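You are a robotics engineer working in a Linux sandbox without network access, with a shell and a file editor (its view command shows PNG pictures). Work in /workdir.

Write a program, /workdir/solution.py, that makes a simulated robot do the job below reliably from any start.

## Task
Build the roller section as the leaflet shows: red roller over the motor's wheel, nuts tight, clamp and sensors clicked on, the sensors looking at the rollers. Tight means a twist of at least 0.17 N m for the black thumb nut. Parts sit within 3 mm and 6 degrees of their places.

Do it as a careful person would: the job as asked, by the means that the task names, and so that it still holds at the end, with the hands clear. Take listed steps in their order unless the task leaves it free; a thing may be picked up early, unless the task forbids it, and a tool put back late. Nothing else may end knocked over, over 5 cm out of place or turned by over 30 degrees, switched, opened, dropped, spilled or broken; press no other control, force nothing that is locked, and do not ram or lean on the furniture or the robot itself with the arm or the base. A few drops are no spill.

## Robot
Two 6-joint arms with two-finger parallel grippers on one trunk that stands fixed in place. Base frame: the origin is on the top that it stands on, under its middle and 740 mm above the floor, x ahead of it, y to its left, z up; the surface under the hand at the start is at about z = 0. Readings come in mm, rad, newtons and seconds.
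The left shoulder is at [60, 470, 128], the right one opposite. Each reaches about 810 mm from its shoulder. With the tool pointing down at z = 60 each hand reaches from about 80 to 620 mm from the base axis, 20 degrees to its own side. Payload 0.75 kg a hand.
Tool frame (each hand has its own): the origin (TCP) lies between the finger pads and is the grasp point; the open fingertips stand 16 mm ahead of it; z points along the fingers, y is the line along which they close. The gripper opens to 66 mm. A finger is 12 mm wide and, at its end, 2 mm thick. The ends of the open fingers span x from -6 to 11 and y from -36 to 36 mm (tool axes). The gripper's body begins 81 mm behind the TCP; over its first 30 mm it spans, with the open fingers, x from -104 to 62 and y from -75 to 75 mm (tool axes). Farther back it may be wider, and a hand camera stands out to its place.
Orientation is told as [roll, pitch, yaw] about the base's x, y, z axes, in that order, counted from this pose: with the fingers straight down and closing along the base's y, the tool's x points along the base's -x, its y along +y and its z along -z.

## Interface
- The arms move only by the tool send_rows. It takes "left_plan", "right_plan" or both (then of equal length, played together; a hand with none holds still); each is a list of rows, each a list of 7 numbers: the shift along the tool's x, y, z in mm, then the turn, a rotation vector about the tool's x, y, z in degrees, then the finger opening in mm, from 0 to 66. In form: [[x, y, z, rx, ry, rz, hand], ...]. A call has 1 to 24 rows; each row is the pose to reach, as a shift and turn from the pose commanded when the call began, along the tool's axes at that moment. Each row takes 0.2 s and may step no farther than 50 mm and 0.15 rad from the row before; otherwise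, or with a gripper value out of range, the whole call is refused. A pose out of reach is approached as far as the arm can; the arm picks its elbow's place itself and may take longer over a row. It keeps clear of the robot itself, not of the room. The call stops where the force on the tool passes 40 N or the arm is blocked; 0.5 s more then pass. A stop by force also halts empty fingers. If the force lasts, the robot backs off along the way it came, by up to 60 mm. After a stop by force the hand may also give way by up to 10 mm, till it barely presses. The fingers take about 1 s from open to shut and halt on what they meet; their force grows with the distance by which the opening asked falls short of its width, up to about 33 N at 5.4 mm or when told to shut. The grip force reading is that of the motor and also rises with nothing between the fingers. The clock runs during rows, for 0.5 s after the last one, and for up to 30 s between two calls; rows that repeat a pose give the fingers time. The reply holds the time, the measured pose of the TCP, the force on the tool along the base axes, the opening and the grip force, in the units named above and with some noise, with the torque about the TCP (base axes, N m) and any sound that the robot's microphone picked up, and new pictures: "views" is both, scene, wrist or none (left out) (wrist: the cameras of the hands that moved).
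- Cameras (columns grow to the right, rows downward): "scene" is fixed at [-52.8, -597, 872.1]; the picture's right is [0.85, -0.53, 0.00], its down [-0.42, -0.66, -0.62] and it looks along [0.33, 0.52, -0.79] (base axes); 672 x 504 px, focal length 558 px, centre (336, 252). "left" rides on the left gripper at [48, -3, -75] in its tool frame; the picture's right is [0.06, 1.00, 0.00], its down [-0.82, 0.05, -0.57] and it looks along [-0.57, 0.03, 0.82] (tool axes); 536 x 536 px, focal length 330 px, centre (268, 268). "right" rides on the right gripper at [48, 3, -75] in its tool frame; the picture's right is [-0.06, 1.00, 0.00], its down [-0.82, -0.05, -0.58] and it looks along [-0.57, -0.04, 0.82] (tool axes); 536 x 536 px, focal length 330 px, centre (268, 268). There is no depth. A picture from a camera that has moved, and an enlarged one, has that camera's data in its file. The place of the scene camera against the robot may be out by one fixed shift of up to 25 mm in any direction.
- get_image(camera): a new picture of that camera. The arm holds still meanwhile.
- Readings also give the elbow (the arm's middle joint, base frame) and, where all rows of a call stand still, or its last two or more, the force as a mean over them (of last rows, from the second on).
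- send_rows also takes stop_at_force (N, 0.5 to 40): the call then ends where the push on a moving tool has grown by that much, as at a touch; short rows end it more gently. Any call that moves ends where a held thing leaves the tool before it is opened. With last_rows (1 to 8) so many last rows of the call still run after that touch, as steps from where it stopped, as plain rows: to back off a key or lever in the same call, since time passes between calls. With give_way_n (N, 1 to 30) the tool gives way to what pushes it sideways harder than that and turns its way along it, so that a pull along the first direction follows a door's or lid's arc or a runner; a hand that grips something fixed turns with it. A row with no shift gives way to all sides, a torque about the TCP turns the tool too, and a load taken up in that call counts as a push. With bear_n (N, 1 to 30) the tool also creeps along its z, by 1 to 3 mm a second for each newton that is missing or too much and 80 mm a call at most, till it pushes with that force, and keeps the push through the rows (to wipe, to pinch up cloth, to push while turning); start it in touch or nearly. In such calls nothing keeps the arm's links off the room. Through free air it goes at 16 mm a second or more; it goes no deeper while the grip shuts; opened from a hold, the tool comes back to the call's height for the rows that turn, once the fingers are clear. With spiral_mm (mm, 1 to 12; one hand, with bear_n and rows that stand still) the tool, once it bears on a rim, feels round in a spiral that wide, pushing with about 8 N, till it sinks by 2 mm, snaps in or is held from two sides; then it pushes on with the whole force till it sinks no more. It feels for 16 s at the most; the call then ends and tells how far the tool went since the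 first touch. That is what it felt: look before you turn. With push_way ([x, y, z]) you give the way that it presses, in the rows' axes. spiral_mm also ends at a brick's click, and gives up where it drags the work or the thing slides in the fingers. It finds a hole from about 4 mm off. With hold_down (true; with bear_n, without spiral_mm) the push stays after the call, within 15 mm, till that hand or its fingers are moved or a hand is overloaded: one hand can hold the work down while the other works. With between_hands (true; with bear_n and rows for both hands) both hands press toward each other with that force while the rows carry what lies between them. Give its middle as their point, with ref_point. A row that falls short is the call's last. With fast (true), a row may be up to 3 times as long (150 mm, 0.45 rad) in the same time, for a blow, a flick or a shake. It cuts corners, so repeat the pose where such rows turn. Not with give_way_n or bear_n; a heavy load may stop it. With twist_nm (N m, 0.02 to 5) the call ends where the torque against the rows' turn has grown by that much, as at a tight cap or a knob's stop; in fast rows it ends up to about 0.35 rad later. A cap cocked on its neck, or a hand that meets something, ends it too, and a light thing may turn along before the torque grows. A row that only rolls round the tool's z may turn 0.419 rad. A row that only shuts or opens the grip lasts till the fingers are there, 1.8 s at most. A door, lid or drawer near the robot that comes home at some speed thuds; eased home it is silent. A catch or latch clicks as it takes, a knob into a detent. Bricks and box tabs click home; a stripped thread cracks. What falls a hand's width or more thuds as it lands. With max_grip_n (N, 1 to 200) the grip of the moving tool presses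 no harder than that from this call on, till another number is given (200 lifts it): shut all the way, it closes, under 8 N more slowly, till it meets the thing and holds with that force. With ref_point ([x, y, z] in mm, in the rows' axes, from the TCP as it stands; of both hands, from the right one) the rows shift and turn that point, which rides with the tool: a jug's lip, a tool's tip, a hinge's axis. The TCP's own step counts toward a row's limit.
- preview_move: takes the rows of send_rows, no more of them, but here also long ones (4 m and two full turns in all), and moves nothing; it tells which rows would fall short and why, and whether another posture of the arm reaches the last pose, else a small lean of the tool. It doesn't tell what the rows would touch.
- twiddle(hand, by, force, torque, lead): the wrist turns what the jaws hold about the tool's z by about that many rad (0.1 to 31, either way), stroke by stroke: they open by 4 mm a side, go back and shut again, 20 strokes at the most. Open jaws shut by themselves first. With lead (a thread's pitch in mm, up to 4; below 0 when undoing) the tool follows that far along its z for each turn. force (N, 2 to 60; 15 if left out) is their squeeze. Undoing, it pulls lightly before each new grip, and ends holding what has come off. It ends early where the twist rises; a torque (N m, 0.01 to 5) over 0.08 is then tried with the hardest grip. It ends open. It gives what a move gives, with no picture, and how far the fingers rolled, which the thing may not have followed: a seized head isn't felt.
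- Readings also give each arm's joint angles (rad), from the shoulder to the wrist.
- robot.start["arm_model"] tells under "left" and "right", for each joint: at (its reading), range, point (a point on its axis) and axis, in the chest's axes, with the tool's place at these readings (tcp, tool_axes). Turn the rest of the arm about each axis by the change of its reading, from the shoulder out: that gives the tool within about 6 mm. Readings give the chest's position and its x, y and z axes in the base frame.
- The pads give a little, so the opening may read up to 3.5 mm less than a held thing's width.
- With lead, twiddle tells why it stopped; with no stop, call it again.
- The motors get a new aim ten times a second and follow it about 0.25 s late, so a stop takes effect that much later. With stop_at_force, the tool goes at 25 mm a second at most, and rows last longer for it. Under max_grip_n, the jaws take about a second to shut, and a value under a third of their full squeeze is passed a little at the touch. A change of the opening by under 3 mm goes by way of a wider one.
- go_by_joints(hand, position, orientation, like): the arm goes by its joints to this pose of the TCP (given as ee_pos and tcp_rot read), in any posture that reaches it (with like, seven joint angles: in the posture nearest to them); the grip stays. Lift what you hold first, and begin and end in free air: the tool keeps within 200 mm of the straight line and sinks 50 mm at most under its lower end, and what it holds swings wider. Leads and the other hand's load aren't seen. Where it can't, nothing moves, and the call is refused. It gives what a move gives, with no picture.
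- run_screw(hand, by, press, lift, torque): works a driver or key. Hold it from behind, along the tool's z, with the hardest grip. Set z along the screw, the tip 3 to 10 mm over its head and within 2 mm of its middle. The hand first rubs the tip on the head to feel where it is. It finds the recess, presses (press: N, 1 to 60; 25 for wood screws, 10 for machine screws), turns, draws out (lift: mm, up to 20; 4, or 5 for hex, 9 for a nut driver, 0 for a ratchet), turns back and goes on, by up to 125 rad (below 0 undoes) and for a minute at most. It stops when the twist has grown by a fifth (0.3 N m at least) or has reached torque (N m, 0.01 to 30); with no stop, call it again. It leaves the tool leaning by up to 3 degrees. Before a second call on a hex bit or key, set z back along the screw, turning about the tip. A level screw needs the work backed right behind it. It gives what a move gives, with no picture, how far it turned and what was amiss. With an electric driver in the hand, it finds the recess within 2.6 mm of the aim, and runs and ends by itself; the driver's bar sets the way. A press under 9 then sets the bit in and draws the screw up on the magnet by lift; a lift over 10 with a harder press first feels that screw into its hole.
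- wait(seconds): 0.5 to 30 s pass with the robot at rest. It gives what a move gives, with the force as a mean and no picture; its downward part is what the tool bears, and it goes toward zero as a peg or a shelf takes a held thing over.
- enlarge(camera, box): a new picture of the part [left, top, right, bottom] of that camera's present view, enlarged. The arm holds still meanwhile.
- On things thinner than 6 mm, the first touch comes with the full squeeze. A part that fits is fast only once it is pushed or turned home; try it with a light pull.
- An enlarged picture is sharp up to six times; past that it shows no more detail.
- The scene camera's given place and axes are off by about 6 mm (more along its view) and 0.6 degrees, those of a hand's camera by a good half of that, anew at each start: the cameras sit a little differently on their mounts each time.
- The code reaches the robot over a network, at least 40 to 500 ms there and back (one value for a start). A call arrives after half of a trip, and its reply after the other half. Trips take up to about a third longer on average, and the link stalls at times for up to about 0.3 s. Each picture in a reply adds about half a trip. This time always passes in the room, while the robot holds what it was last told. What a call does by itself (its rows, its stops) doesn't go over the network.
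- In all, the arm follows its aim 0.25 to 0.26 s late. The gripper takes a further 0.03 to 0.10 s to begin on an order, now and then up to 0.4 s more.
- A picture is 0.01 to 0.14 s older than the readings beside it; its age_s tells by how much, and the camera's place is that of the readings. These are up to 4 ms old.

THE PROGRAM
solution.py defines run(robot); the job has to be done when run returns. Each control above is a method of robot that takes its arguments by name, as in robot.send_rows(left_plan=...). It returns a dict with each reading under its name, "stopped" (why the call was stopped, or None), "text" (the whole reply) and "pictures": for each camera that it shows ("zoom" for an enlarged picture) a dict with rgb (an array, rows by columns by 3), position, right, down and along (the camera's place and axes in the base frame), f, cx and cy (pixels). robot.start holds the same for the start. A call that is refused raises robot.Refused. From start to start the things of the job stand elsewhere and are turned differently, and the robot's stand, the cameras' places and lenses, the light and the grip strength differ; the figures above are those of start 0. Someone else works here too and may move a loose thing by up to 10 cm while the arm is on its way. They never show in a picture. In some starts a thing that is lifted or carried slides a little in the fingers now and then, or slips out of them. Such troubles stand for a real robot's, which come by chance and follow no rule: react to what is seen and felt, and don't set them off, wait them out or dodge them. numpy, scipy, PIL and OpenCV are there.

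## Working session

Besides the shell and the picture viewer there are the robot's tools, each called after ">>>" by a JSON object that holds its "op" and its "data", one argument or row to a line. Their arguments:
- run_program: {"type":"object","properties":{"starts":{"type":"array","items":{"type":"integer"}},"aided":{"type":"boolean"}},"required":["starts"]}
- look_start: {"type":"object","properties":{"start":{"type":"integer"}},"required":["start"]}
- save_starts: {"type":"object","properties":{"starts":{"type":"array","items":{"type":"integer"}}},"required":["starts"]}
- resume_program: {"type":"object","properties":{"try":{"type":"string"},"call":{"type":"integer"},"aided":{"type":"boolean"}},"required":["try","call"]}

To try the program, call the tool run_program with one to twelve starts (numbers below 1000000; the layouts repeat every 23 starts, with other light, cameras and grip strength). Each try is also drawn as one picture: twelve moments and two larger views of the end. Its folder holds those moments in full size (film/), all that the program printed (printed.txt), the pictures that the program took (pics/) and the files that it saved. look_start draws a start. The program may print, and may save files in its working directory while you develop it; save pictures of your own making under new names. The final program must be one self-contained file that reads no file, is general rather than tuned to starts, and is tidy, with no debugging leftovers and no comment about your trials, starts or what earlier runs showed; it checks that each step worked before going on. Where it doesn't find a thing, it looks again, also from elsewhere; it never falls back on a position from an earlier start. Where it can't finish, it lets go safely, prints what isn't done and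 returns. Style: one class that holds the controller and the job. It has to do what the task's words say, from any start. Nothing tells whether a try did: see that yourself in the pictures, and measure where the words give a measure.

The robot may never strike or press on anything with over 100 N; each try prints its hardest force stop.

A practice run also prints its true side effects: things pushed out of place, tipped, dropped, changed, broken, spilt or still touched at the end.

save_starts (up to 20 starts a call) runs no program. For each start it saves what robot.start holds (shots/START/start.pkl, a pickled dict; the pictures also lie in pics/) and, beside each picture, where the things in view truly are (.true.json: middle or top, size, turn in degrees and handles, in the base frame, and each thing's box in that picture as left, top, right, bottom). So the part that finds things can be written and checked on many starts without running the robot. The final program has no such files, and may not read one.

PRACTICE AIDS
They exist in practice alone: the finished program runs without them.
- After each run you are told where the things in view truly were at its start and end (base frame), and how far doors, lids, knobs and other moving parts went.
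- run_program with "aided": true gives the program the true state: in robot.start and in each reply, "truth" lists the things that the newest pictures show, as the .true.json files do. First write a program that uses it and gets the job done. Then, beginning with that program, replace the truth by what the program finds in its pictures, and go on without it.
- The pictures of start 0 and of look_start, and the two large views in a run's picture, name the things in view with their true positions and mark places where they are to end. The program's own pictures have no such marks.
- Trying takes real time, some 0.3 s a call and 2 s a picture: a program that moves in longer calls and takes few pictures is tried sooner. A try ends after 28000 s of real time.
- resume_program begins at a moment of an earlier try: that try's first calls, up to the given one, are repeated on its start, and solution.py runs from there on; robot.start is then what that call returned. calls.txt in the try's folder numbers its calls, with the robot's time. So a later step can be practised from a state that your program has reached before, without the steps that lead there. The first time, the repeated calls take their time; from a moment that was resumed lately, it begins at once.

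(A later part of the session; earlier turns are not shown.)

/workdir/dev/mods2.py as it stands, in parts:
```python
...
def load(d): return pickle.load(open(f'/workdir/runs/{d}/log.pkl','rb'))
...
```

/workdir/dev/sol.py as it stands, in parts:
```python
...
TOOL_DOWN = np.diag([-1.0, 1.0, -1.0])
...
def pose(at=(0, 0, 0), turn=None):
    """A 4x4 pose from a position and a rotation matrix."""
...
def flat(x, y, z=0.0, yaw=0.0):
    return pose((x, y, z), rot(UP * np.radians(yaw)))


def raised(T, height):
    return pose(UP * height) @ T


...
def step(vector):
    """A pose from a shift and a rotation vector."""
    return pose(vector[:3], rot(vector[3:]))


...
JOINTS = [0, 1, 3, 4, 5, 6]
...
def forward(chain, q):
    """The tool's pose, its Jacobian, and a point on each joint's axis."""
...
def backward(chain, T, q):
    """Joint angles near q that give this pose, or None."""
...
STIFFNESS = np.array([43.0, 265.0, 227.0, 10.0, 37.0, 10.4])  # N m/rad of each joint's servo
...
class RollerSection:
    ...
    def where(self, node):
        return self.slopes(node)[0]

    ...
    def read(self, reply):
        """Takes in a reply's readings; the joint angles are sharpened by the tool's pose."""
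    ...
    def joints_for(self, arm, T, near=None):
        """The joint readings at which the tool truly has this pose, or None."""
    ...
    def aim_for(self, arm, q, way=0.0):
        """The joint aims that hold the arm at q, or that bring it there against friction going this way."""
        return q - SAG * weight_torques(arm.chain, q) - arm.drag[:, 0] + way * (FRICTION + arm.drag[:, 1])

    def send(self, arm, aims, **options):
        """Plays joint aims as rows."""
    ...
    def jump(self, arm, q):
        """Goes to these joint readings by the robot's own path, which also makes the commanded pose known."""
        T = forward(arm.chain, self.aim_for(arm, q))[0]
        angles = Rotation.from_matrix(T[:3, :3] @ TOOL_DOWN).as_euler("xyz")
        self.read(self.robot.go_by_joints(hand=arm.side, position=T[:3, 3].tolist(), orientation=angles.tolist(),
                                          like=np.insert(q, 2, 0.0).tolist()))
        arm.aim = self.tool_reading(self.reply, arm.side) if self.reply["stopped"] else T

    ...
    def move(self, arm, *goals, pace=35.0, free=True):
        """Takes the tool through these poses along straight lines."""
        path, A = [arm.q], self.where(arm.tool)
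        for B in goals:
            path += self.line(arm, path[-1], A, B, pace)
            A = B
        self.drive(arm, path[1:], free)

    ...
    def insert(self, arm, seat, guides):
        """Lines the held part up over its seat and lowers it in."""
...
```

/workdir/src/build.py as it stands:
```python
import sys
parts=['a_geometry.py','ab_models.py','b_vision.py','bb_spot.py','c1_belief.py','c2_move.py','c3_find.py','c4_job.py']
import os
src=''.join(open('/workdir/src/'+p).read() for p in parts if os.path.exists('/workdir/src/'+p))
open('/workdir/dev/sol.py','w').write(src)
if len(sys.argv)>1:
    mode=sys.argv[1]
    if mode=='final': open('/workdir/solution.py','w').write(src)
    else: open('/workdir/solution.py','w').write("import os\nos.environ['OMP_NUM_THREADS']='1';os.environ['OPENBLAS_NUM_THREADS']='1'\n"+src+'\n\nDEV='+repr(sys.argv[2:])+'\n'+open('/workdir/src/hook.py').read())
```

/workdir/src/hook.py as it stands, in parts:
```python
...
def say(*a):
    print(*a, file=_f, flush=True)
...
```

```bash
cd /workdir/dev; cat > t21.py <<'E'
from tools import *
log=pickle.load(open('/workdir/runs/012_start0/log.pkl','rb'))
ch=Bag(**log['chains']['left'])
aim=None
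for n,name,k,r in log['calls']:
    if 'left_ee_pos' not in r: continue
    if name=='go_by_joints':
        aim=pose(k['position'],Rotation.from_euler('xyz',k['orientation']).as_matrix()@TOOL_DOWN)
    if name=='send_rows':
        row=np.array(k['left_plan'][-1][:6]); aim=aim@step(row*np.r_[1,1,1,[np.pi/180]*3])
    q=np.array(r['left_joint angles'])[JOINTS]
    qa=backward(ch,aim,q)
    T,J,_=forward(ch,q)
    tau=-J.T@np.r_[np.array(r['left_ft_force'])*1e-3,r['left_wrist_torque']]
    if n>2: print(n,' '.join('%6.1f'%x for x in (qa-q)*1000),' | ',' '.join('%6.2f'%x for x in tau),' | ',' '.join('%6.1f'%x for x in (tau/STIFFNESS-(qa-q))[1:3]*1000))
E
python t21.py | sed -n '8,125p'
```

```text
10   -0.4  -17.0   -8.1    0.3    2.1    4.5  |   -0.00  -0.20   0.61  -0.11   0.59  -0.01  |    16.2   10.8
11   -0.4  -17.0   -8.1    0.3    2.1    4.5  |    0.16  -0.66   0.27  -0.01   0.58   0.00  |    14.5    9.3
12   -0.4  -17.0   -8.1    0.3    2.1    4.5  |    0.20  -0.23   0.52   0.04   0.52   0.02  |    16.1   10.4
13   -0.4  -17.0   -8.1    0.3    2.1    4.5  |   -0.10  -0.00   0.63  -0.09   0.52   0.01  |    17.0   10.9
14   -0.4  -17.0   -8.1    0.3    2.1    4.5  |    0.16   0.14   0.69  -0.01   0.51   0.00  |    17.5   11.1
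15   -0.4  -17.0   -8.1    0.3    2.1    4.5  |   -0.05  -0.17   0.74  -0.09   0.66   0.01  |    16.3   11.4
16   -0.4  -17.0   -8.1    0.3    2.1    4.5  |    0.06  -0.28   0.50  -0.03   0.55   0.00  |    15.9   10.3
17   -0.4  -17.0   -8.1    0.3    2.1    4.5  |   -0.74  -0.05   0.64  -0.40   0.52   0.00  |    16.8   10.9
18   -0.4  -17.0   -8.1    0.3    2.1    4.5  |   -0.01   0.00   0.53  -0.05   0.42   0.02  |    17.0   10.4
19   -0.4  -17.0   -8.1    0.3    2.1    4.5  |    0.59  -0.41   0.17   0.18   0.34   0.00  |    15.4    8.8
20   -0.4  -17.0   -8.1    0.3    2.1    4.5  |   -0.00   0.13   0.63  -0.07   0.42  -0.01  |    17.5   10.9
21   -0.4  -17.0   -8.1    0.3    2.1    4.5  |    0.16  -0.44   0.45  -0.00   0.58  -0.01  |    15.3   10.1
22   -0.4  -17.0   -8.1    0.3    2.1    4.5  |    0.03  -0.08   0.42  -0.04   0.38  -0.01  |    16.7    9.9
23   -0.4  -16.0   -8.1    0.3    2.1    4.5  |   -0.03  -0.13   0.41  -0.04   0.40  -0.03  |    15.5    9.9
24   -0.4  -16.0   -8.1    0.3    2.1    4.5  |    0.15  -0.53   0.05   0.02   0.33   0.01  |    14.0    8.3
25   -0.4  -16.0   -8.1    0.3    2.1    4.5  |    0.13   0.33   0.47   0.04   0.20   0.02  |    17.2   10.2
26   -0.4  -16.0   -8.1    0.3    2.1    4.5  |   -0.35  -0.12   0.45  -0.19   0.43   0.04  |    15.5   10.1
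27   -0.4  -16.0   -8.1    0.3    2.1    4.5  |   -0.39  -0.15   0.26  -0.18   0.25   0.03  |    15.4    9.2
28   -0.4  -16.0   -8.1    0.3    2.1    4.5  |    0.09   0.34   0.62  -0.00   0.31   0.01  |    17.3   10.8
29   -0.4  -16.0   -8.1    0.3    2.1    4.5  |   -0.21  -0.68   0.01  -0.12   0.35  -0.03  |    13.4    8.1
30   -0.4  -16.0   -8.1    0.3    2.1    4.5  |    0.24  -0.11   0.21   0.08   0.26   0.01  |    15.6    9.0
31   -0.4  -16.0   -8.1    0.3    2.1    4.5  |   -0.04  -0.33   0.08  -0.05   0.20   0.01  |    14.7    8.5
32   -0.4  -15.9   -8.2    0.3    2.1    4.6  |   -0.07   0.11   0.31  -0.07   0.19   0.02  |    16.3    9.5
33   -0.4  -16.0   -8.1    0.3    2.1    4.5  |   -0.09  -0.11   0.20  -0.05   0.21   0.01  |    15.6    9.0
34   -0.4  -15.9   -8.2    0.3    2.1    4.6  |    0.40  -0.29   0.17   0.15   0.28   0.01  |    14.8    8.9
35   -0.4  -16.0   -8.1    0.3    2.1    4.5  |    0.33  -0.50   0.04   0.11   0.29   0.01  |    14.1    8.3
36   -0.4  -15.9   -8.2    0.3    2.1    4.6  |   -0.39  -0.48  -0.04  -0.14   0.21   0.03  |    14.1    8.0
37   -0.4  -16.0   -8.1    0.3    2.1    4.5  |   -0.23  -0.04   0.02  -0.09   0.03   0.02  |    15.8    8.2
38   -0.4  -15.9   -8.2    0.3    2.1    4.6  |   -0.01   0.19   0.44  -0.04   0.24  -0.02  |    16.7   10.1
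39   -0.4  -16.0   -8.1    0.3    2.1    4.5  |    0.09  -0.44  -0.05   0.00   0.18  -0.04  |    14.3    7.9
40   -0.4  -13.9   -8.2    0.3    2.1    4.6  |    0.20  -0.23   0.41   0.07   0.40   0.02  |    13.1   10.0
41   -0.4  -14.0   -8.1    0.3    2.1    4.5  |    0.22   0.04   0.38   0.10   0.26   0.03  |    14.1    9.8
42   -0.4  -13.7   -7.4    2.3    1.2    4.5  |    0.30   0.20   0.17   0.14   0.04   0.03  |    14.5    8.2
43   -0.4  -14.0   -8.1    2.3    2.1    4.5  |    0.07  -0.25  -0.17  -0.04  -0.06  -0.03  |    13.1    7.3
44   -0.4  -13.7   -7.4    2.3    1.2    4.5  |    0.24   0.32   0.47   0.07   0.19   0.01  |    14.9    9.5
45   -0.4  -14.0   -8.1    2.3    2.1    4.5  |   -0.13  -0.00   0.11  -0.06   0.08   0.01  |    14.0    8.6
46   -0.4  -13.7   -7.4    2.3    1.2    4.5  |    0.23  -0.06   0.23   0.12   0.15   0.03  |    13.5    8.5
47   -0.4  -14.0   -8.1    2.3    2.1    4.5  |   -0.11   0.03   0.36  -0.09   0.24  -0.00  |    14.1    9.7
48   -0.4  -13.7   -7.4    2.3    1.2    4.5  |    0.23  -0.02   0.16   0.09   0.14   0.02  |    13.7    8.1
49   -0.4  -14.0   -8.1    2.3    2.1    4.5  |    0.05   0.10   0.20  -0.01   0.08  -0.00  |    14.4    9.0
50   -0.4  -13.7   -7.4    2.3    1.2    4.5  |    0.23  -0.02   0.32   0.06   0.22  -0.02  |    13.7    8.8
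51   -0.4  -14.0   -8.1    2.3    2.1    4.5  |    0.53  -0.00  -0.34   0.19  -0.18  -0.01  |    14.0    6.6
52   -0.4  -14.0   -8.1    2.3    2.1    4.5  |   -0.16  -0.15   0.54  -0.11   0.52  -0.05  |    13.4   10.5
53   -0.4  -14.0  -10.1    2.3    2.1    4.5  |   -0.02  -0.14  -0.57  -0.07  -0.15  -0.04  |    13.4    7.6
54   -0.4  -14.0   -8.1    2.3    2.1    4.5  |    0.08  -0.39  -1.11   0.01  -0.49  -0.00  |    12.5    3.2
55   -0.4  -14.0   -8.1    2.3    2.1    4.5  |   -0.13   0.05   0.97  -0.06   0.79  -0.02  |    14.2   12.4
56   -0.4  -14.0  -10.1    2.3    2.1    4.5  |    0.06  -0.58  -0.88   0.02  -0.20  -0.00  |    11.8    6.2
57   -0.4  -14.0   -8.1    2.3    2.1    4.5  |   -0.01  -0.33  -0.57  -0.03  -0.07   0.02  |    12.7    5.6
58   -0.4  -14.0   -8.1    2.3    2.1    4.5  |    0.08  -0.41  -0.73   0.02  -0.14  -0.00  |    12.4    4.9
59   -0.4  -14.0   -8.1    2.3    2.1    4.5  |    0.17  -0.55  -1.00   0.05  -0.28   0.01  |    11.9    3.7
60   -0.4  -14.0   -8.1    2.3    2.1    4.5  |    0.23  -0.57  -0.61   0.13  -0.17   0.04  |    11.8    5.4
61   -0.4  -14.0   -8.1    2.3    2.1    4.5  |    0.00  -0.44  -0.86  -0.04  -0.22  -0.00  |    12.3    4.3
62   -0.4  -14.0   -8.1    2.3    4.1    4.5  |    0.28  -0.23  -0.53   0.12  -0.08  -0.02  |    13.1    5.8
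63    1.6  -14.0  -10.1    2.3    4.1    4.5  |   -0.31  -0.55  -1.08  -0.14  -0.30   0.01  |    11.9    5.3
64    1.6  -14.0  -10.1    2.3    6.1    4.5  |    0.09  -0.29  -0.19   0.04   0.21  -0.03  |    12.9    9.2
65    1.6  -14.0  -15.1    2.3    6.1    4.5  |   -0.40  -0.45  -0.23  -0.15   0.24   0.01  |    12.3   14.1
66    1.6  -14.0  -15.1    2.3    6.1    4.5  |   -0.14  -0.88  -1.07  -0.10  -0.18  -0.02  |    10.7   10.4
67    1.6  -14.0  -15.1    2.3    6.1    4.5  |   -0.04  -1.25  -2.62   0.01  -1.14   0.03  |     9.3    3.5
68    1.6  -14.0  -15.1    2.3    6.1    4.5  |    0.11  -1.06  -1.59   0.04  -0.44  -0.02  |    10.0    8.1
69    1.6  -14.0  -13.1    2.3    4.1    4.5  |    0.18  -1.41  -2.61   0.09  -1.05   0.01  |     8.7    1.6
70    1.6  -14.0  -13.1    2.3    4.1    4.5  |    0.19  -0.89  -1.93   0.07  -0.81   0.02  |    10.6    4.6
71    1.6  -14.0  -13.1    2.3    4.1    4.5  |    0.19  -1.33  -2.70   0.01  -1.16  -0.01  |     9.0    1.2
72    2.2  -12.6  -15.2    2.3    4.8    5.2  |    0.01  -1.26  -2.34  -0.01  -0.91  -0.02  |     7.8    4.9
73    0.9  -11.2  -14.3    2.3    3.6    5.8  |    0.40  -1.21  -2.80   0.21  -1.27   0.03  |     6.6    2.0
74    1.5   -9.8  -16.5    2.3    4.3    6.4  |   -0.29  -1.49  -3.31  -0.14  -1.55   0.01  |     4.2    1.9
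75    2.1   -8.5  -16.6    2.3    5.1    5.1  |    0.02  -1.31  -3.37  -0.01  -1.64   0.02  |     3.5    1.8
76    2.7   -9.1  -11.7    2.3    4.8    5.7  |    0.36  -0.92  -3.65   0.12  -2.06   0.02  |     5.6   -4.4
77    3.4   -7.7  -13.9    2.2    5.6    6.3  |    0.40  -0.48  -3.19   0.15  -1.94  -0.00  |     5.9   -0.2
78    2.0   -6.3  -16.0    2.2    6.3    6.9  |    0.21  -0.90  -3.20   0.09  -1.79   0.02  |     2.9    1.9
79    2.6   -5.9  -13.2    2.2    3.1    5.6  |   -0.07  -0.71  -3.71  -0.03  -2.23   0.01  |     3.2   -3.2
80    3.2   -4.5  -15.3    2.2    3.8    6.2  |    0.22  -0.64  -3.22   0.10  -1.88   0.03  |     2.1    1.1
81    2.8   -3.1  -15.5    2.2    4.6    4.8  |   -0.06  -0.24  -2.48  -0.04  -1.64  -0.00  |     2.2    4.5
82    3.5   -5.7  -15.6    2.2    5.4    5.4  |    0.15  -1.12  -3.60   0.08  -1.95   0.01  |     1.5   -0.2
83    4.1   -4.3  -17.8    2.2    6.1    6.1  |    0.39  -0.68  -3.21   0.12  -1.92   0.01  |     1.8    3.7
84    4.7   -2.9  -18.0    2.1    6.9    6.7  |   -0.10  -0.25  -2.80  -0.04  -1.77   0.01  |     2.0    5.6
85    5.3   -1.5  -20.1    2.1    7.7    7.3  |    0.11  -0.49  -2.83   0.01  -1.73   0.01  |    -0.3    7.6
86    3.9   -3.1  -19.3    2.1    5.4    6.9  |    0.02  -0.91  -3.65  -0.01  -2.13   0.01  |    -0.3    3.2
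87    4.5   -3.7  -19.5    2.1    6.2    7.5  |    0.11  -1.38  -3.95   0.04  -2.15   0.02  |    -1.5    2.1
88    5.5   -4.6  -16.1    2.1    5.7    8.5  |    0.23  -0.78  -3.40   0.11  -1.99   0.01  |     1.7    1.1
89    1.4   -5.6  -14.6    2.0    3.2    5.4  |    0.28  -1.00  -3.82   0.12  -2.19   0.03  |     1.8   -2.2
90    0.3   -6.5  -13.2    2.0    2.7    3.3  |    0.00  -0.69  -2.68   0.03  -1.50   0.05  |     3.9    1.4
91    1.3   -7.4  -10.8    2.0    2.2    4.3  |    0.33  -0.25  -2.38   0.19  -1.50   0.02  |     6.4    0.3
92    2.2   -8.3   -9.4    2.0    1.7    5.2  |   -0.03  -0.45  -2.02  -0.02  -1.15   0.04  |     6.6    0.5
93    3.1   -9.2   -8.0    1.9    1.2    6.2  |   -0.17   0.28  -0.10  -0.08  -0.17   0.03  |    10.3    7.5
94    4.1  -10.1   -6.5    1.9    0.7    7.1  |    0.34   0.53   0.55   0.19   0.01   0.05  |    12.1    9.0
95    3.0  -13.0   -5.1    1.9    0.2    6.0  |    0.42   1.21   2.00   0.17   0.86   0.03  |    17.6   14.0
96    1.9  -13.9   -3.7    1.9   -0.3    5.0  |   -0.18   1.13   2.37  -0.07   1.15   0.04  |    18.2   14.2
97    2.9  -12.8   -3.3    1.9   -0.8    5.9  |    0.39   0.61   1.74   0.16   0.91   0.02  |    15.2   11.0
98    2.8  -13.8   -1.9    1.8   -1.3    4.9  |   -0.17   1.03   2.34  -0.04   1.10   0.02  |    17.7   12.3
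99    3.8  -14.7   -0.5    1.8   -1.8    5.8  |   -0.11   0.63   1.88  -0.05   0.95   0.02  |    17.0    8.8
100    2.7  -15.5   -1.2    1.8   -2.3    5.8  |    0.26   1.13   2.46   0.05   1.08  -0.01  |    19.8   12.0
101   -0.3  -16.4   -1.8    1.8   -2.8    4.7  |   -0.01   0.82   2.46  -0.00   1.26   0.02  |    19.5   12.6
102    0.6  -17.3   -3.4    1.7   -1.3    5.7  |    0.32   0.49   2.51   0.13   1.44   0.02  |    19.2   14.5
103    1.6  -18.2   -4.0    1.7   -1.7    6.6  |    0.39   0.92   2.84   0.15   1.46   0.00  |    21.7   16.5
104    1.6  -18.2   -4.0    1.7   -1.7    4.9  |    0.02   0.55   2.45   0.01   1.37   0.02  |    20.3   14.8
105    1.6  -18.2   -4.0    1.7   -1.7    3.1  |    0.11   0.41   2.30   0.05   1.33   0.04  |    19.8   14.2
106    1.6  -18.2   -4.0    1.7   -0.7    1.4  |    0.00   0.72   2.38  -0.01   1.27   0.03  |    21.0   14.5
107    1.6  -18.2   -4.0    1.7   -0.7   -0.3  |    0.42   0.58   2.04   0.21   1.12   0.00  |    20.4   13.0
108    1.6  -18.2   -6.0    1.7   -0.7   -2.1  |    0.25   0.51   1.69   0.13   0.83   0.06  |    20.2   13.4
109    1.6  -18.2   -6.0    1.7   -1.7   -0.8  |    0.01  -0.52  -0.18   0.01   0.36  -0.00  |    16.3    5.2
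110    1.6  -18.2   -6.0    1.7   -1.7   -2.6  |   -0.38  -0.50  -0.02  -0.14   0.45  -0.00  |    16.3    5.9
111    1.6  -18.2   -6.0    1.7   -1.7   -4.3  |   -0.13   0.02   0.34  -0.03   0.46  -0.01  |    18.3    7.5
112    1.6  -18.2   -6.0    1.7   -1.7   -6.1  |   -0.25  -0.61  -1.18  -0.07  -0.46  -0.00  |    15.9    0.8
113    1.6  -18.2   -4.0    1.7   -1.7   -7.8  |   -0.26  -0.70  -1.25  -0.10  -0.47   0.01  |    15.6   -1.5
114    0.6  -18.2   -6.0    1.7    1.3   -9.6  |    0.11   0.88   2.95  -0.10   1.59  -0.06  |    21.6   19.0
115    0.6  -18.2   -6.0    1.7    1.3   -5.3  |    0.44  -0.36   0.09   0.20   0.47  -0.03  |    16.9    6.4
116    0.6  -16.2   -4.0    1.7   -1.7   -5.3  |   -0.35  -1.03  -0.73  -0.14   0.12  -0.03  |    12.4    0.8
117    0.6  -16.2   -4.0    1.7   -1.7   -5.3  |    0.51  -0.53  -0.55   0.20  -0.05  -0.02  |    14.2    1.6
118    0.6  -16.2   -4.0    1.7   -1.7   -5.3  |    0.04  -0.14  -0.14  -0.05   0.06  -0.04  |    15.7    3.4
119    0.6  -16.2   -2.0    1.7   -3.7   -5.3  |    0.31  -0.52  -0.19   0.13   0.16  -0.03  |    14.3    1.2
```

```bash
cd /workdir/src; cat >> experiments.py <<'E'
def noise(job):
    arm = job.arms[0]
    job.jump(arm, job.joints_for(arm, raised(job.where(arm.tool), 5)))
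    job.move(arm, flat(308, 100, 120, 90) @ pose(turn=TOOL_DOWN))
    f = lambda v: ' '.join('%5.1f' % x for x in v * 1000)
    def rep(name, n, fn):
        say(name)
        for k in range(n):
            q0 = arm.q.copy(); fn(k); say('  ', f(arm.q - q0), '  F', job.reply['left_ft_force'], job.reply['t'], job.reply['left_ee_pos'], job.reply['left_elbow'])
    rows = lambda *r, **k: job.read(job.robot.send_rows(left_plan=[list(x) + [66] for x in r], **k))
    z = [0] * 6
    rep('wait', 3, lambda k: job.read(job.robot.wait(seconds=5)))
    rep('roll 2', 20, lambda k: rows([0, 0, 0, 0, 0, 2 * (-1) ** k]))
    rep('wait', 6, lambda k: job.read(job.robot.wait(seconds=3)))
    rep('roll 0.2', 14, lambda k: rows([0, 0, 0, 0, 0, .2 * (-1) ** k]))
    rep('roll 20', 10, lambda k: rows([0, 0, 0, 0, 0, 20 * (-1) ** k]))
    centre = job.aim_for(arm, arm.q)
    def go(aim):
        T = forward(arm.chain, aim)[0]
        angles = Rotation.from_matrix(T[:3, :3] @ TOOL_DOWN).as_euler("xyz")
        job.read(job.robot.go_by_joints(hand=arm.side, position=T[:3, 3].tolist(), orientation=angles.tolist(), like=np.insert(aim, 2, 0.0).tolist()))
        arm.aim = T
    rep('go roll', 14, lambda k: go(centre + np.eye(6)[5] * 0.03 * (k % 2)))
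    rep('go q1', 14, lambda k: go(centre + np.eye(6)[0] * 0.008 * (k % 2)))
    rep('rows q1', 14, lambda k: job.send(arm, [centre + np.eye(6)[0] * 0.008 * (k % 2)]))
    rep('rows shoulder', 14, lambda k: job.send(arm, [centre + np.eye(6)[1] * 0.016 * (-1) ** k]))
    rep('go shoulder', 14, lambda k: go(centre + np.eye(6)[1] * 0.016 * (-1) ** k))
E
python build.py dev noise
```

```text
(no output)
```

>>> {"op": "run_program", "data": {
  "starts": [0]
}}

```text
start 0: the program ran to its end; ended at 145 s after 126 calls; force stops 0; side effects: none; picture: runs/013_start0/film.png
truly, at the start (base frame, mm): gear motor middle [176.0, -264.0, 20.0], turned -73.0 degrees; pink side frame middle [488.0, 209.0, 35.0], turned -88.0 degrees; green side frame middle [471.0, -161.0, 35.0], turned -92.0 degrees; red drive roller middle [329.0, 386.0, 15.0], turned -105.0 degrees; steel roller middle [246.0, 461.0, 15.0], turned -105.0 degrees; steel roller middle [233.0, 413.0, 15.0], turned -105.0 degrees; steel roller middle [219.0, 365.0, 15.0], turned -105.0 degrees; steel roller middle [342.0, 434.0, 15.0], turned -105.0 degrees; steel roller middle [316.0, 338.0, 15.0], turned -105.0 degrees; guide rail middle [276.0, 269.0, 6.0], turned -8.0 degrees; end stop middle [497.0, 509.0, 9.0], turned -93.0 degrees; guide rail middle [320.0, -181.0, 6.0], turned -7.0 degrees; end stop middle [503.0, -376.0, 9.0], turned -95.0 degrees; motor clamp middle [208.0, -378.0, 18.0], turned -110.0 degrees; black thumb nut middle [417.0, -237.0, 8.0], turned 81.0 degrees; black thumb nut middle [401.0, -285.0, 8.0], turned 60.0 degrees
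truly, at the end (base frame, mm): gear motor middle [176.0, -264.0, 20.0], turned -73.0 degrees; pink side frame middle [488.0, 209.0, 35.0], turned -88.0 degrees; green side frame middle [471.0, -161.0, 35.0], turned -92.0 degrees; red drive roller middle [329.0, 386.0, 15.0], turned -105.0 degrees; steel roller middle [246.0, 461.0, 15.0], turned -105.0 degrees; steel roller middle [233.0, 413.0, 15.0], turned -105.0 degrees; steel roller middle [219.0, 365.0, 15.0], turned -105.0 degrees; steel roller middle [342.0, 434.0, 15.0], turned -105.0 degrees; steel roller middle [316.0, 338.0, 15.0], turned -105.0 degrees; guide rail middle [276.0, 269.0, 6.0], turned -8.0 degrees; guide rail middle [320.0, -181.0, 6.0], turned -7.0 degrees; end stop middle [503.0, -376.0, 9.0], turned -95.0 degrees; motor clamp middle [208.0, -378.0, 18.0], turned -110.0 degrees; black thumb nut middle [417.0, -237.0, 8.0], turned 81.0 degrees; black thumb nut middle [401.0, -285.0, 8.0], turned 60.0 degrees; black thumb nut middle [340.0, -403.0, 8.0], turned 102.0 degrees
```

```bash
cd /workdir; sed -n 1,128p runs/013_start0/dev.txt | cut -c1-125
```

```text
wait
     0.5  -1.1   0.5  -1.3  -0.2  -0.5   F [1.7, -2.2, -1.0] 12.2 [308.1, 100.0, 119.0] [144.7, 341.0, 392.5]
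     0.3  -0.7  -0.3  -0.3   0.0   0.1   F [1.5, -0.9, -0.7] 17.9 [308.1, 100.0, 119.3] [145.5, 342.5, 393.5]
     0.0  -0.6  -0.3  -0.0   0.4   0.0   F [1.7, -2.3, -0.2] 23.6 [308.1, 100.0, 119.7] [145.5, 342.5, 393.5]
roll 2
     0.2   0.1  -0.2  -0.6  -0.5 -29.9   F [3.6, -5.3, 1.9] 24.4 [308.2, 99.9, 119.7] [145.5, 342.5, 393.5]
    -0.0  -0.4   0.3   0.2   1.9  23.0   F [-2.9, 3.7, -2.4] 25.3 [307.9, 100.3, 119.8] [145.5, 342.5, 393.5]
    -0.1   0.1  -0.3   0.4  -0.7 -21.1   F [4.0, -4.8, 0.9] 26.2 [308.0, 100.1, 119.8] [145.5, 342.5, 393.5]
    -0.0  -0.6   1.0  -0.5  -1.5  24.5   F [3.7, -4.6, 0.8] 27.0 [308.1, 100.1, 119.8] [145.5, 342.5, 393.5]
     0.1   0.1   0.1   0.1   2.6 -24.4   F [-0.4, -0.9, -1.1] 27.9 [307.8, 100.5, 119.7] [145.5, 342.5, 393.5]
     0.0   0.1  -0.0  -0.4   0.5  23.1   F [-0.6, 1.5, -1.6] 28.9 [307.8, 100.6, 119.7] [145.5, 342.5, 393.5]
     0.3   0.2  -0.8  -1.0   0.4 -26.2   F [-0.1, -1.6, -0.4] 29.8 [307.9, 100.6, 119.8] [145.5, 342.5, 393.5]
    -0.1  -0.1  -0.2  -0.0   0.0  26.9   F [0.6, -1.2, -1.0] 30.6 [308.0, 100.6, 119.9] [145.5, 342.5, 393.5]
    -0.0  -0.1   0.0  -0.5  -0.4 -26.5   F [1.4, -1.0, -0.6] 31.5 [308.1, 100.6, 119.9] [145.5, 342.5, 393.5]
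     0.2  -0.1  -0.5   0.4  -2.8  23.2   F [4.7, -7.5, 2.0] 32.5 [308.4, 99.9, 120.1] [145.5, 342.5, 393.5]
    -0.4  -0.5   1.2   2.0   0.6 -20.5   F [3.9, -5.3, 0.9] 33.3 [308.0, 100.1, 120.0] [145.5, 342.5, 393.5]
     0.7  -0.3   0.1  -0.7   2.1  22.1   F [-3.2, 3.6, -2.7] 34.2 [307.6, 100.4, 120.1] [145.5, 342.5, 393.5]
    -0.4  -0.1  -0.2   0.3   0.0 -22.0   F [0.7, -0.8, -0.7] 35.0 [307.7, 100.4, 120.2] [145.5, 342.5, 393.5]
     0.2   0.3  -0.4  -1.1  -0.2  24.2   F [3.9, -5.5, 0.6] 35.9 [307.9, 100.3, 120.2] [145.5, 342.5, 393.5]
     0.3  -0.3   0.5  -0.5  -1.4 -20.8   F [4.3, -5.4, 1.6] 36.8 [307.9, 100.2, 120.2] [145.5, 342.5, 393.5]
    -0.2  -0.1  -0.3   0.4   3.3  22.9   F [-2.0, 3.6, -2.9] 37.6 [307.6, 100.7, 120.3] [145.5, 342.5, 393.5]
     0.1   0.0  -0.3  -0.3  -0.1 -24.7   F [-1.1, 0.7, -1.8] 38.5 [307.7, 100.6, 120.4] [145.5, 342.5, 393.5]
     0.9   0.2  -0.7   0.1   0.8  25.5   F [2.3, -3.8, 0.4] 39.4 [307.3, 100.4, 120.5] [145.3, 341.1, 391.4]
    -0.2  -0.8   1.0   0.1  -4.2 -24.7   F [0.6, -1.2, 0.5] 40.2 [307.7, 99.9, 120.6] [145.3, 341.1, 391.4]
    -0.2   0.3  -0.6   0.1   0.7  20.3   F [-1.5, 3.2, -1.8] 41.1 [307.7, 100.0, 120.6] [145.3, 341.1, 391.4]
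wait
     0.1  -0.1  -1.0   0.0   1.2   0.0   F [-1.7, 2.3, -1.1] 44.8 [307.7, 99.9, 120.9] [145.3, 341.1, 391.4]
    -0.0   0.3  -1.1  -0.0   0.6  -0.0   F [-1.0, 1.9, -1.0] 48.5 [307.8, 99.8, 121.1] [145.3, 341.1, 391.4]
    -0.0  -0.1  -0.4  -0.0   0.0  -0.0   F [-1.4, 1.7, -2.3] 52.1 [307.9, 99.7, 121.3] [145.3, 341.1, 391.4]
     0.0  -0.0  -0.7   0.0   1.2  -0.0   F [-0.9, 2.2, -0.3] 55.8 [307.9, 99.7, 121.5] [145.3, 341.1, 391.4]
     0.0  -0.2  -0.1  -0.0   0.1  -0.0   F [-0.5, 0.4, -1.1] 59.5 [307.9, 99.7, 121.6] [145.3, 341.1, 391.4]
    -0.1   0.5  -0.8  -0.1   0.5  -0.1   F [-0.4, 0.2, -0.5] 63.1 [308.0, 99.7, 121.6] [145.3, 341.1, 391.4]
roll 0.2
     0.0   0.0   0.0   0.0   0.0   0.0   F [0.0, 0.6, -0.6] 64.0 [308.0, 99.7, 121.6] [145.3, 341.1, 391.4]
     0.0  -0.2  -0.1  -0.0   0.1  -0.0   F [0.7, -1.0, 0.5] 64.9 [308.0, 99.7, 121.7] [145.3, 341.1, 391.4]
    -0.0   0.2   0.1   0.0  -0.1   0.0   F [-0.3, -0.1, -0.5] 65.7 [308.0, 99.7, 121.6] [145.3, 341.1, 391.4]
     0.0   0.0   0.0   0.0   0.0   0.0   F [-0.2, -0.5, 0.1] 66.6 [308.0, 99.7, 121.6] [145.3, 341.1, 391.4]
    -0.1  -0.1   0.2  -0.0   0.1  -0.0   F [-0.1, -1.4, -0.6] 67.5 [308.0, 99.8, 121.6] [145.3, 341.1, 391.4]
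     0.0  -0.4   0.7  -0.0  -0.6   0.0   F [-0.1, -0.7, 0.5] 68.3 [308.0, 99.8, 121.6] [146.0, 339.4, 390.9]
     0.0   0.0   0.0   0.0   0.0   0.0   F [0.4, -0.8, 0.2] 69.2 [308.0, 99.8, 121.6] [146.0, 339.4, 390.9]
     0.0   0.0   0.0   0.0   0.0   0.0   F [-0.6, -1.1, -0.4] 70.0 [308.0, 99.8, 121.6] [146.0, 339.4, 390.9]
     0.0   0.0   0.0   0.0   0.0   0.0   F [0.3, -0.6, -0.4] 70.9 [308.0, 99.8, 121.6] [146.0, 339.4, 390.9]
    -0.1  -0.1   0.2  -0.0   0.1  -0.0   F [-0.5, -0.9, -0.2] 71.8 [308.0, 99.9, 121.6] [146.0, 339.4, 390.9]
     0.0   0.0   0.0   0.0   0.0   0.0   F [-0.1, 0.3, 0.0] 72.6 [308.0, 99.9, 121.6] [146.0, 339.4, 390.9]
    -0.1   0.1  -0.1  -0.1  -0.1  -0.1   F [-2.1, 2.9, -0.4] 73.5 [308.1, 99.9, 121.6] [146.0, 339.4, 390.9]
     0.1   0.4  -1.0   0.0   0.6   0.0   F [-1.1, 2.5, -2.2] 74.3 [308.1, 99.8, 121.7] [146.0, 339.4, 390.9]
     0.0   0.0   0.0   0.0   0.0   0.0   F [-1.4, 1.7, 0.8] 75.2 [308.1, 99.8, 121.7] [146.0, 339.4, 390.9]
roll 20
    -0.1  -0.1   0.1   1.4  -0.0 -337.2   F [-0.3, 1.0, 0.0] 76.1 [307.9, 99.7, 121.7] [146.0, 339.4, 390.9]
    -0.0   0.3  -0.4   0.4   0.2 341.9   F [-0.6, 1.0, 0.0] 76.9 [307.9, 99.6, 121.7] [146.0, 339.4, 390.9]
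    -0.0  -0.6   1.6   0.2  -5.7 -344.0   F [0.2, -0.5, -0.4] 77.8 [308.3, 99.0, 121.5] [146.0, 339.4, 390.9]
    -0.3   0.2   0.1  -0.4   0.3 338.9   F [3.3, -4.9, 1.5] 78.7 [308.4, 99.2, 121.4] [146.0, 339.4, 390.9]
    -0.5   0.2   0.1   1.7   0.3 -340.6   F [4.0, -5.3, 1.5] 79.5 [308.3, 99.2, 121.3] [146.0, 339.4, 390.9]
     0.3  -0.0   0.0  -1.7  -0.0 339.3   F [-0.3, -0.5, -1.4] 80.4 [308.4, 99.3, 121.3] [146.0, 339.4, 390.9]
    -0.9  -0.2   0.2   0.4   1.1 -335.4   F [-1.3, 2.7, -1.6] 81.2 [308.5, 99.7, 121.3] [146.0, 339.4, 390.9]
     0.1   0.1  -0.1  -0.3   0.1 336.7   F [0.0, 1.0, -0.3] 82.1 [308.5, 99.7, 121.3] [146.0, 339.4, 390.9]
    -0.1  -0.1  -0.1   1.7   0.1 -340.8   F [0.5, 1.4, -1.6] 83.0 [308.3, 99.5, 121.4] [146.0, 339.4, 390.9]
     0.2  -0.1   0.1  -1.3  -0.3 341.2   F [-1.2, 2.0, 0.4] 83.8 [308.4, 99.6, 121.4] [146.0, 339.4, 390.9]
go roll
     0.3   0.2  -0.3  -0.4  -0.2   0.1   F [3.6, -5.3, 0.5] 84.7 [308.5, 99.5, 121.4] [146.0, 339.4, 390.9]
    -0.2  -0.5   0.5  -0.4  -1.1  26.0   F [4.0, -4.9, 0.9] 85.6 [308.7, 99.5, 121.4] [146.0, 339.4, 390.9]
     0.1   0.1  -0.3  -0.0  -0.6 -21.0   F [4.5, -4.8, 1.8] 86.5 [308.8, 99.3, 121.4] [146.0, 339.4, 390.9]
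     0.0  -0.5   0.6   0.2   2.1  23.0   F [-2.8, 4.8, -3.4] 87.4 [308.4, 99.8, 121.5] [147.0, 341.2, 396.1]
     0.3   0.1  -0.2  -0.8  -0.4 -21.6   F [3.6, -5.4, 1.9] 88.2 [308.5, 99.7, 121.5] [147.0, 341.2, 396.1]
    -0.1   0.1  -0.1  -0.4  -0.8  19.8   F [4.2, -4.8, 0.9] 89.1 [308.7, 99.6, 121.5] [147.0, 341.2, 396.1]
    -0.1   0.0  -0.2  -0.4  -0.7 -19.0   F [3.6, -5.8, 1.0] 90.0 [308.9, 99.5, 121.5] [144.1, 339.9, 391.4]
     0.1  -0.4   0.4  -0.1   1.8  14.0   F [-3.4, 4.2, -2.6] 90.9 [308.6, 99.9, 121.6] [144.7, 343.6, 390.4]
     0.0  -0.5   0.7  -0.2  -2.0 -13.8   F [3.8, -4.8, 1.6] 91.8 [308.8, 99.7, 121.6] [144.7, 343.6, 390.4]
     0.1  -0.1  -0.2  -0.1   2.8  20.0   F [1.5, -2.6, 0.1] 92.7 [308.5, 100.1, 121.7] [144.7, 343.6, 390.4]
    -0.3  -0.1   0.2   0.1  -2.4 -19.3   F [3.7, -4.9, 1.1] 93.5 [308.8, 99.8, 121.7] [144.7, 343.6, 390.4]
     0.0  -0.4   0.3  -0.3   3.4  14.0   F [-1.5, 3.8, -3.1] 94.4 [308.4, 100.5, 121.8] [144.7, 343.6, 390.4]
    -0.0  -0.1   0.2   1.8  -2.8 -21.2   F [3.2, -4.0, 0.9] 95.3 [308.4, 99.9, 121.8] [144.7, 343.6, 390.4]
    -0.2  -0.3   0.2   0.3   2.2  22.9   F [-2.7, 4.3, -2.8] 96.2 [308.2, 100.3, 121.8] [144.7, 343.6, 390.4]
go q1
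     0.5  -0.2  -0.1  -0.7  -0.3 -21.6   F [-0.4, -1.0, -0.3] 97.1 [308.2, 100.2, 121.9] [144.7, 343.6, 390.4]
     7.2   0.5  -1.4  -0.6   0.5   0.1   F [3.5, -3.9, 0.3] 98.0 [305.7, 98.2, 122.1] [146.5, 345.7, 390.9]
    -3.4  -0.8   1.4  -0.1  -1.6  -2.3   F [0.0, -1.4, -0.2] 98.8 [307.0, 99.1, 122.1] [145.5, 340.1, 393.7]
     3.4   0.4  -0.7  -0.4   0.5   3.2   F [0.4, -0.2, 0.3] 99.7 [305.8, 98.3, 122.1] [146.9, 341.0, 393.5]
    -3.2   0.2  -0.1   0.5  -0.7  -2.5   F [2.3, -3.0, -0.4] 100.6 [307.0, 98.9, 122.0] [146.6, 342.9, 393.7]
     2.7  -0.4   0.0  -0.5   0.3   1.5   F [3.7, -5.1, 1.0] 101.5 [306.1, 98.4, 122.2] [148.1, 343.3, 393.1]
    -1.5  -0.4   0.7   0.2  -0.6   0.2   F [3.1, -3.7, 0.2] 102.3 [306.6, 98.7, 122.2] [143.3, 343.8, 392.8]
     1.7  -0.2  -0.0  -0.7   0.1  -0.1   F [0.4, 0.0, -0.3] 103.2 [306.1, 98.4, 122.3] [143.6, 341.9, 394.1]
    -1.5   0.0  -0.1   0.2  -0.0   0.2   F [1.6, -2.8, -0.2] 104.1 [306.6, 98.7, 122.3] [143.6, 341.9, 394.1]
     2.2   0.1  -0.2  -0.3  -1.4   2.1   F [4.1, -4.3, 1.3] 105.0 [306.0, 97.9, 122.3] [143.6, 341.9, 394.1]
    -3.6  -0.1  -0.2   0.2   0.0  -1.8   F [2.5, -3.8, -0.9] 105.8 [307.3, 98.7, 122.4] [146.1, 342.4, 394.2]
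     1.5   0.2   0.1  -0.6   0.5  -0.1   F [-0.8, 1.2, -0.8] 106.7 [306.8, 98.5, 122.3] [142.8, 341.5, 393.8]
    -2.6   0.1  -0.5   0.3   0.8  -1.5   F [-1.9, 2.0, -1.5] 107.6 [307.6, 99.2, 122.4] [146.4, 341.2, 391.5]
     1.8   0.2  -0.3  -0.3  -0.2  -0.0   F [-1.2, 2.5, -1.7] 108.5 [307.1, 98.7, 122.4] [146.4, 341.2, 391.5]
rows q1
    -2.1  -0.3  -0.4   0.2   0.1  -0.1   F [-0.4, 2.2, -2.4] 109.4 [307.9, 99.1, 122.7] [146.4, 341.2, 391.5]
     4.6   0.3  -0.2  -0.0   0.5   2.2   F [-1.7, 4.0, -2.6] 110.2 [306.2, 98.0, 122.6] [146.0, 337.9, 392.1]
    -3.4  -0.6   0.1   0.7  -0.2  -1.8   F [-2.1, 2.2, -2.0] 111.1 [307.3, 98.8, 122.8] [144.7, 344.0, 392.2]
     1.5   0.0  -0.3  -0.2   2.5  -0.2   F [-1.7, 2.9, -3.0] 112.0 [306.6, 98.8, 122.9] [145.7, 341.9, 394.2]
    -1.4  -0.2  -0.1   0.4  -0.5  -0.6   F [-0.7, 1.2, -0.9] 112.8 [307.1, 99.0, 123.0] [144.1, 344.0, 393.0]
     2.9   0.5  -0.8  -0.2   0.6   2.4   F [-0.8, 1.4, -1.7] 113.7 [306.1, 98.3, 123.0] [145.1, 342.7, 392.2]
    -3.3  -0.1  -0.2   0.5  -0.0  -0.6   F [-0.9, 0.1, -0.6] 114.6 [307.3, 99.0, 123.1] [142.0, 342.9, 398.0]
     2.5   0.2  -0.3  -0.4  -0.2   0.2   F [0.3, 0.4, -1.2] 115.4 [306.5, 98.3, 123.1] [146.0, 341.1, 393.1]
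    -3.4  -0.5   0.1   0.6   0.3  -1.8   F [-1.4, 0.9, -1.3] 116.3 [307.6, 99.2, 123.3] [143.5, 344.4, 392.1]
     3.1   0.1  -0.1  -0.1  -0.1   1.7   F [3.2, -4.1, -0.3] 117.2 [306.5, 98.4, 123.3] [145.8, 341.3, 394.0]
    -2.8   0.0   0.3  -0.0   0.0  -1.5   F [-0.9, 1.1, -1.4] 118.0 [307.5, 99.2, 123.2] [146.0, 342.6, 393.7]
     2.4  -0.1  -0.4  -0.1   0.0   1.4   F [0.5, -0.2, -0.6] 118.9 [306.7, 98.5, 123.4] [142.0, 344.2, 392.7]
    -3.7  -0.3   0.2   0.0   0.2  -2.5   F [-4.7, 5.9, -2.0] 119.8 [308.0, 99.5, 123.5] [146.1, 344.0, 392.9]
     3.6   0.4  -1.0   0.2   0.9   1.2   F [-5.1, 7.6, -4.1] 120.6 [306.7, 98.4, 123.6] [141.1, 342.2, 392.3]
rows shoulder
    -5.9   6.0   0.7   0.4  -4.6  -5.4   F [-2.0, 2.9, 1.2] 121.5 [309.2, 99.2, 120.7] [144.7, 342.3, 391.6]
    -0.4  -0.3  -0.6   1.5   0.7  -0.3   F [2.9, -3.7, -5.2] 122.4 [309.1, 99.2, 121.0] [144.7, 342.3, 391.6]
     0.5   0.3   0.2   0.1   0.6   0.2   F [-2.3, 4.5, 0.8] 123.2 [308.8, 99.2, 120.8] [144.7, 342.3, 391.6]
    -0.2  -2.1  -0.7   0.4   0.4  -0.1   F [3.0, -5.7, -4.0] 124.1 [308.9, 99.1, 122.0] [144.7, 342.3, 391.6]
    -0.2   6.6  -0.2  -0.3   1.9  -0.0   F [-6.5, 9.2, -2.4] 125.0 [308.8, 99.5, 119.1] [143.9, 339.5, 388.3]
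     0.2  -4.5  -0.3  -0.1  -1.2   0.1   F [3.4, -3.9, -4.2] 125.8 [309.0, 99.1, 121.1] [147.9, 342.3, 389.8]
    -0.4   4.7  -0.6   1.6  -2.9  -0.3   F [-4.6, 7.1, -0.1] 126.7 [309.3, 98.5, 119.2] [146.2, 342.6, 391.4]
     0.4  -3.1  -0.3  -0.3   1.7   0.2   F [3.4, -6.5, -3.7] 127.6 [309.0, 98.7, 120.6] [144.2, 343.0, 391.2]
    -0.2  -0.5  -0.5  -1.5   1.9   0.1   F [-2.2, 2.7, 1.7] 128.4 [309.2, 99.1, 121.0] [146.1, 341.3, 390.9]
     0.5  -2.0  -0.3  -0.2  -0.0   0.2   F [4.5, -4.9, -4.6] 129.3 [309.1, 98.9, 122.0] [146.1, 341.3, 390.9]
     0.2   1.8   0.5   1.9  -0.1  -0.1   F [-2.6, 2.4, 2.7] 130.2 [308.6, 98.8, 121.0] [146.1, 341.3, 390.9]
    -0.5  -2.1  -0.1   0.2   0.2  -0.2   F [3.0, -5.2, -4.5] 131.0 [308.8, 98.9, 122.0] [146.1, 341.3, 390.9]
     0.1   4.3   0.0  -1.6   0.2   0.2   F [-3.1, 4.6, 1.6] 131.9 [309.0, 99.1, 120.1] [147.1, 336.2, 388.7]
     0.2  -8.3  -0.0   0.0  -0.3   0.1   F [8.0, -9.7, -0.9] 132.8 [309.0, 98.9, 123.8] [148.0, 344.5, 391.8]
go shoulder
    -0.2   3.8   0.3  -0.5  -2.0  -0.0   F [-0.7, 1.0, 2.2] 133.6 [309.3, 98.8, 122.0] [146.8, 341.5, 392.0]
     0.0  -2.4  -0.4  -0.2  -0.1   0.0   F [5.9, -7.5, -2.6] 134.6 [309.4, 98.7, 123.2] [147.4, 344.3, 393.9]
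     0.8   1.1   1.1  -1.8  -0.3   0.5   F [0.3, 0.5, 3.4] 135.5 [309.3, 98.9, 122.4] [147.2, 340.5, 394.7]
    -0.1  -4.8   0.7   0.2  -0.8  -0.0   F [6.7, -11.1, -0.7] 136.4 [309.3, 98.9, 124.3] [145.2, 341.4, 393.6]
    -0.2   7.8   0.2   0.2   3.0  -0.1   F [-3.4, 5.1, 0.0] 137.3 [309.0, 99.5, 120.7] [144.9, 343.0, 392.1]
     0.4  -2.0  -0.3   1.1  -0.0   0.1   F [3.2, -6.1, -4.1] 138.2 [308.7, 99.2, 121.7] [144.9, 343.0, 392.1]
    -0.3   1.4  -0.1   2.3   0.1  -0.4   F [-1.8, 3.4, 2.4] 139.1 [308.5, 99.0, 121.1] [144.9, 343.0, 392.1]
     0.1  -1.5  -0.1  -0.4  -0.0   0.1   F [4.6, -5.3, -5.3] 140.0 [308.5, 99.0, 121.8] [144.9, 343.0, 392.1]
    -1.5   1.1   0.6   0.2  -0.3  -1.8   F [-1.5, 3.8, 1.7] 140.9 [308.9, 99.5, 121.1] [144.9, 343.0, 392.1]
```

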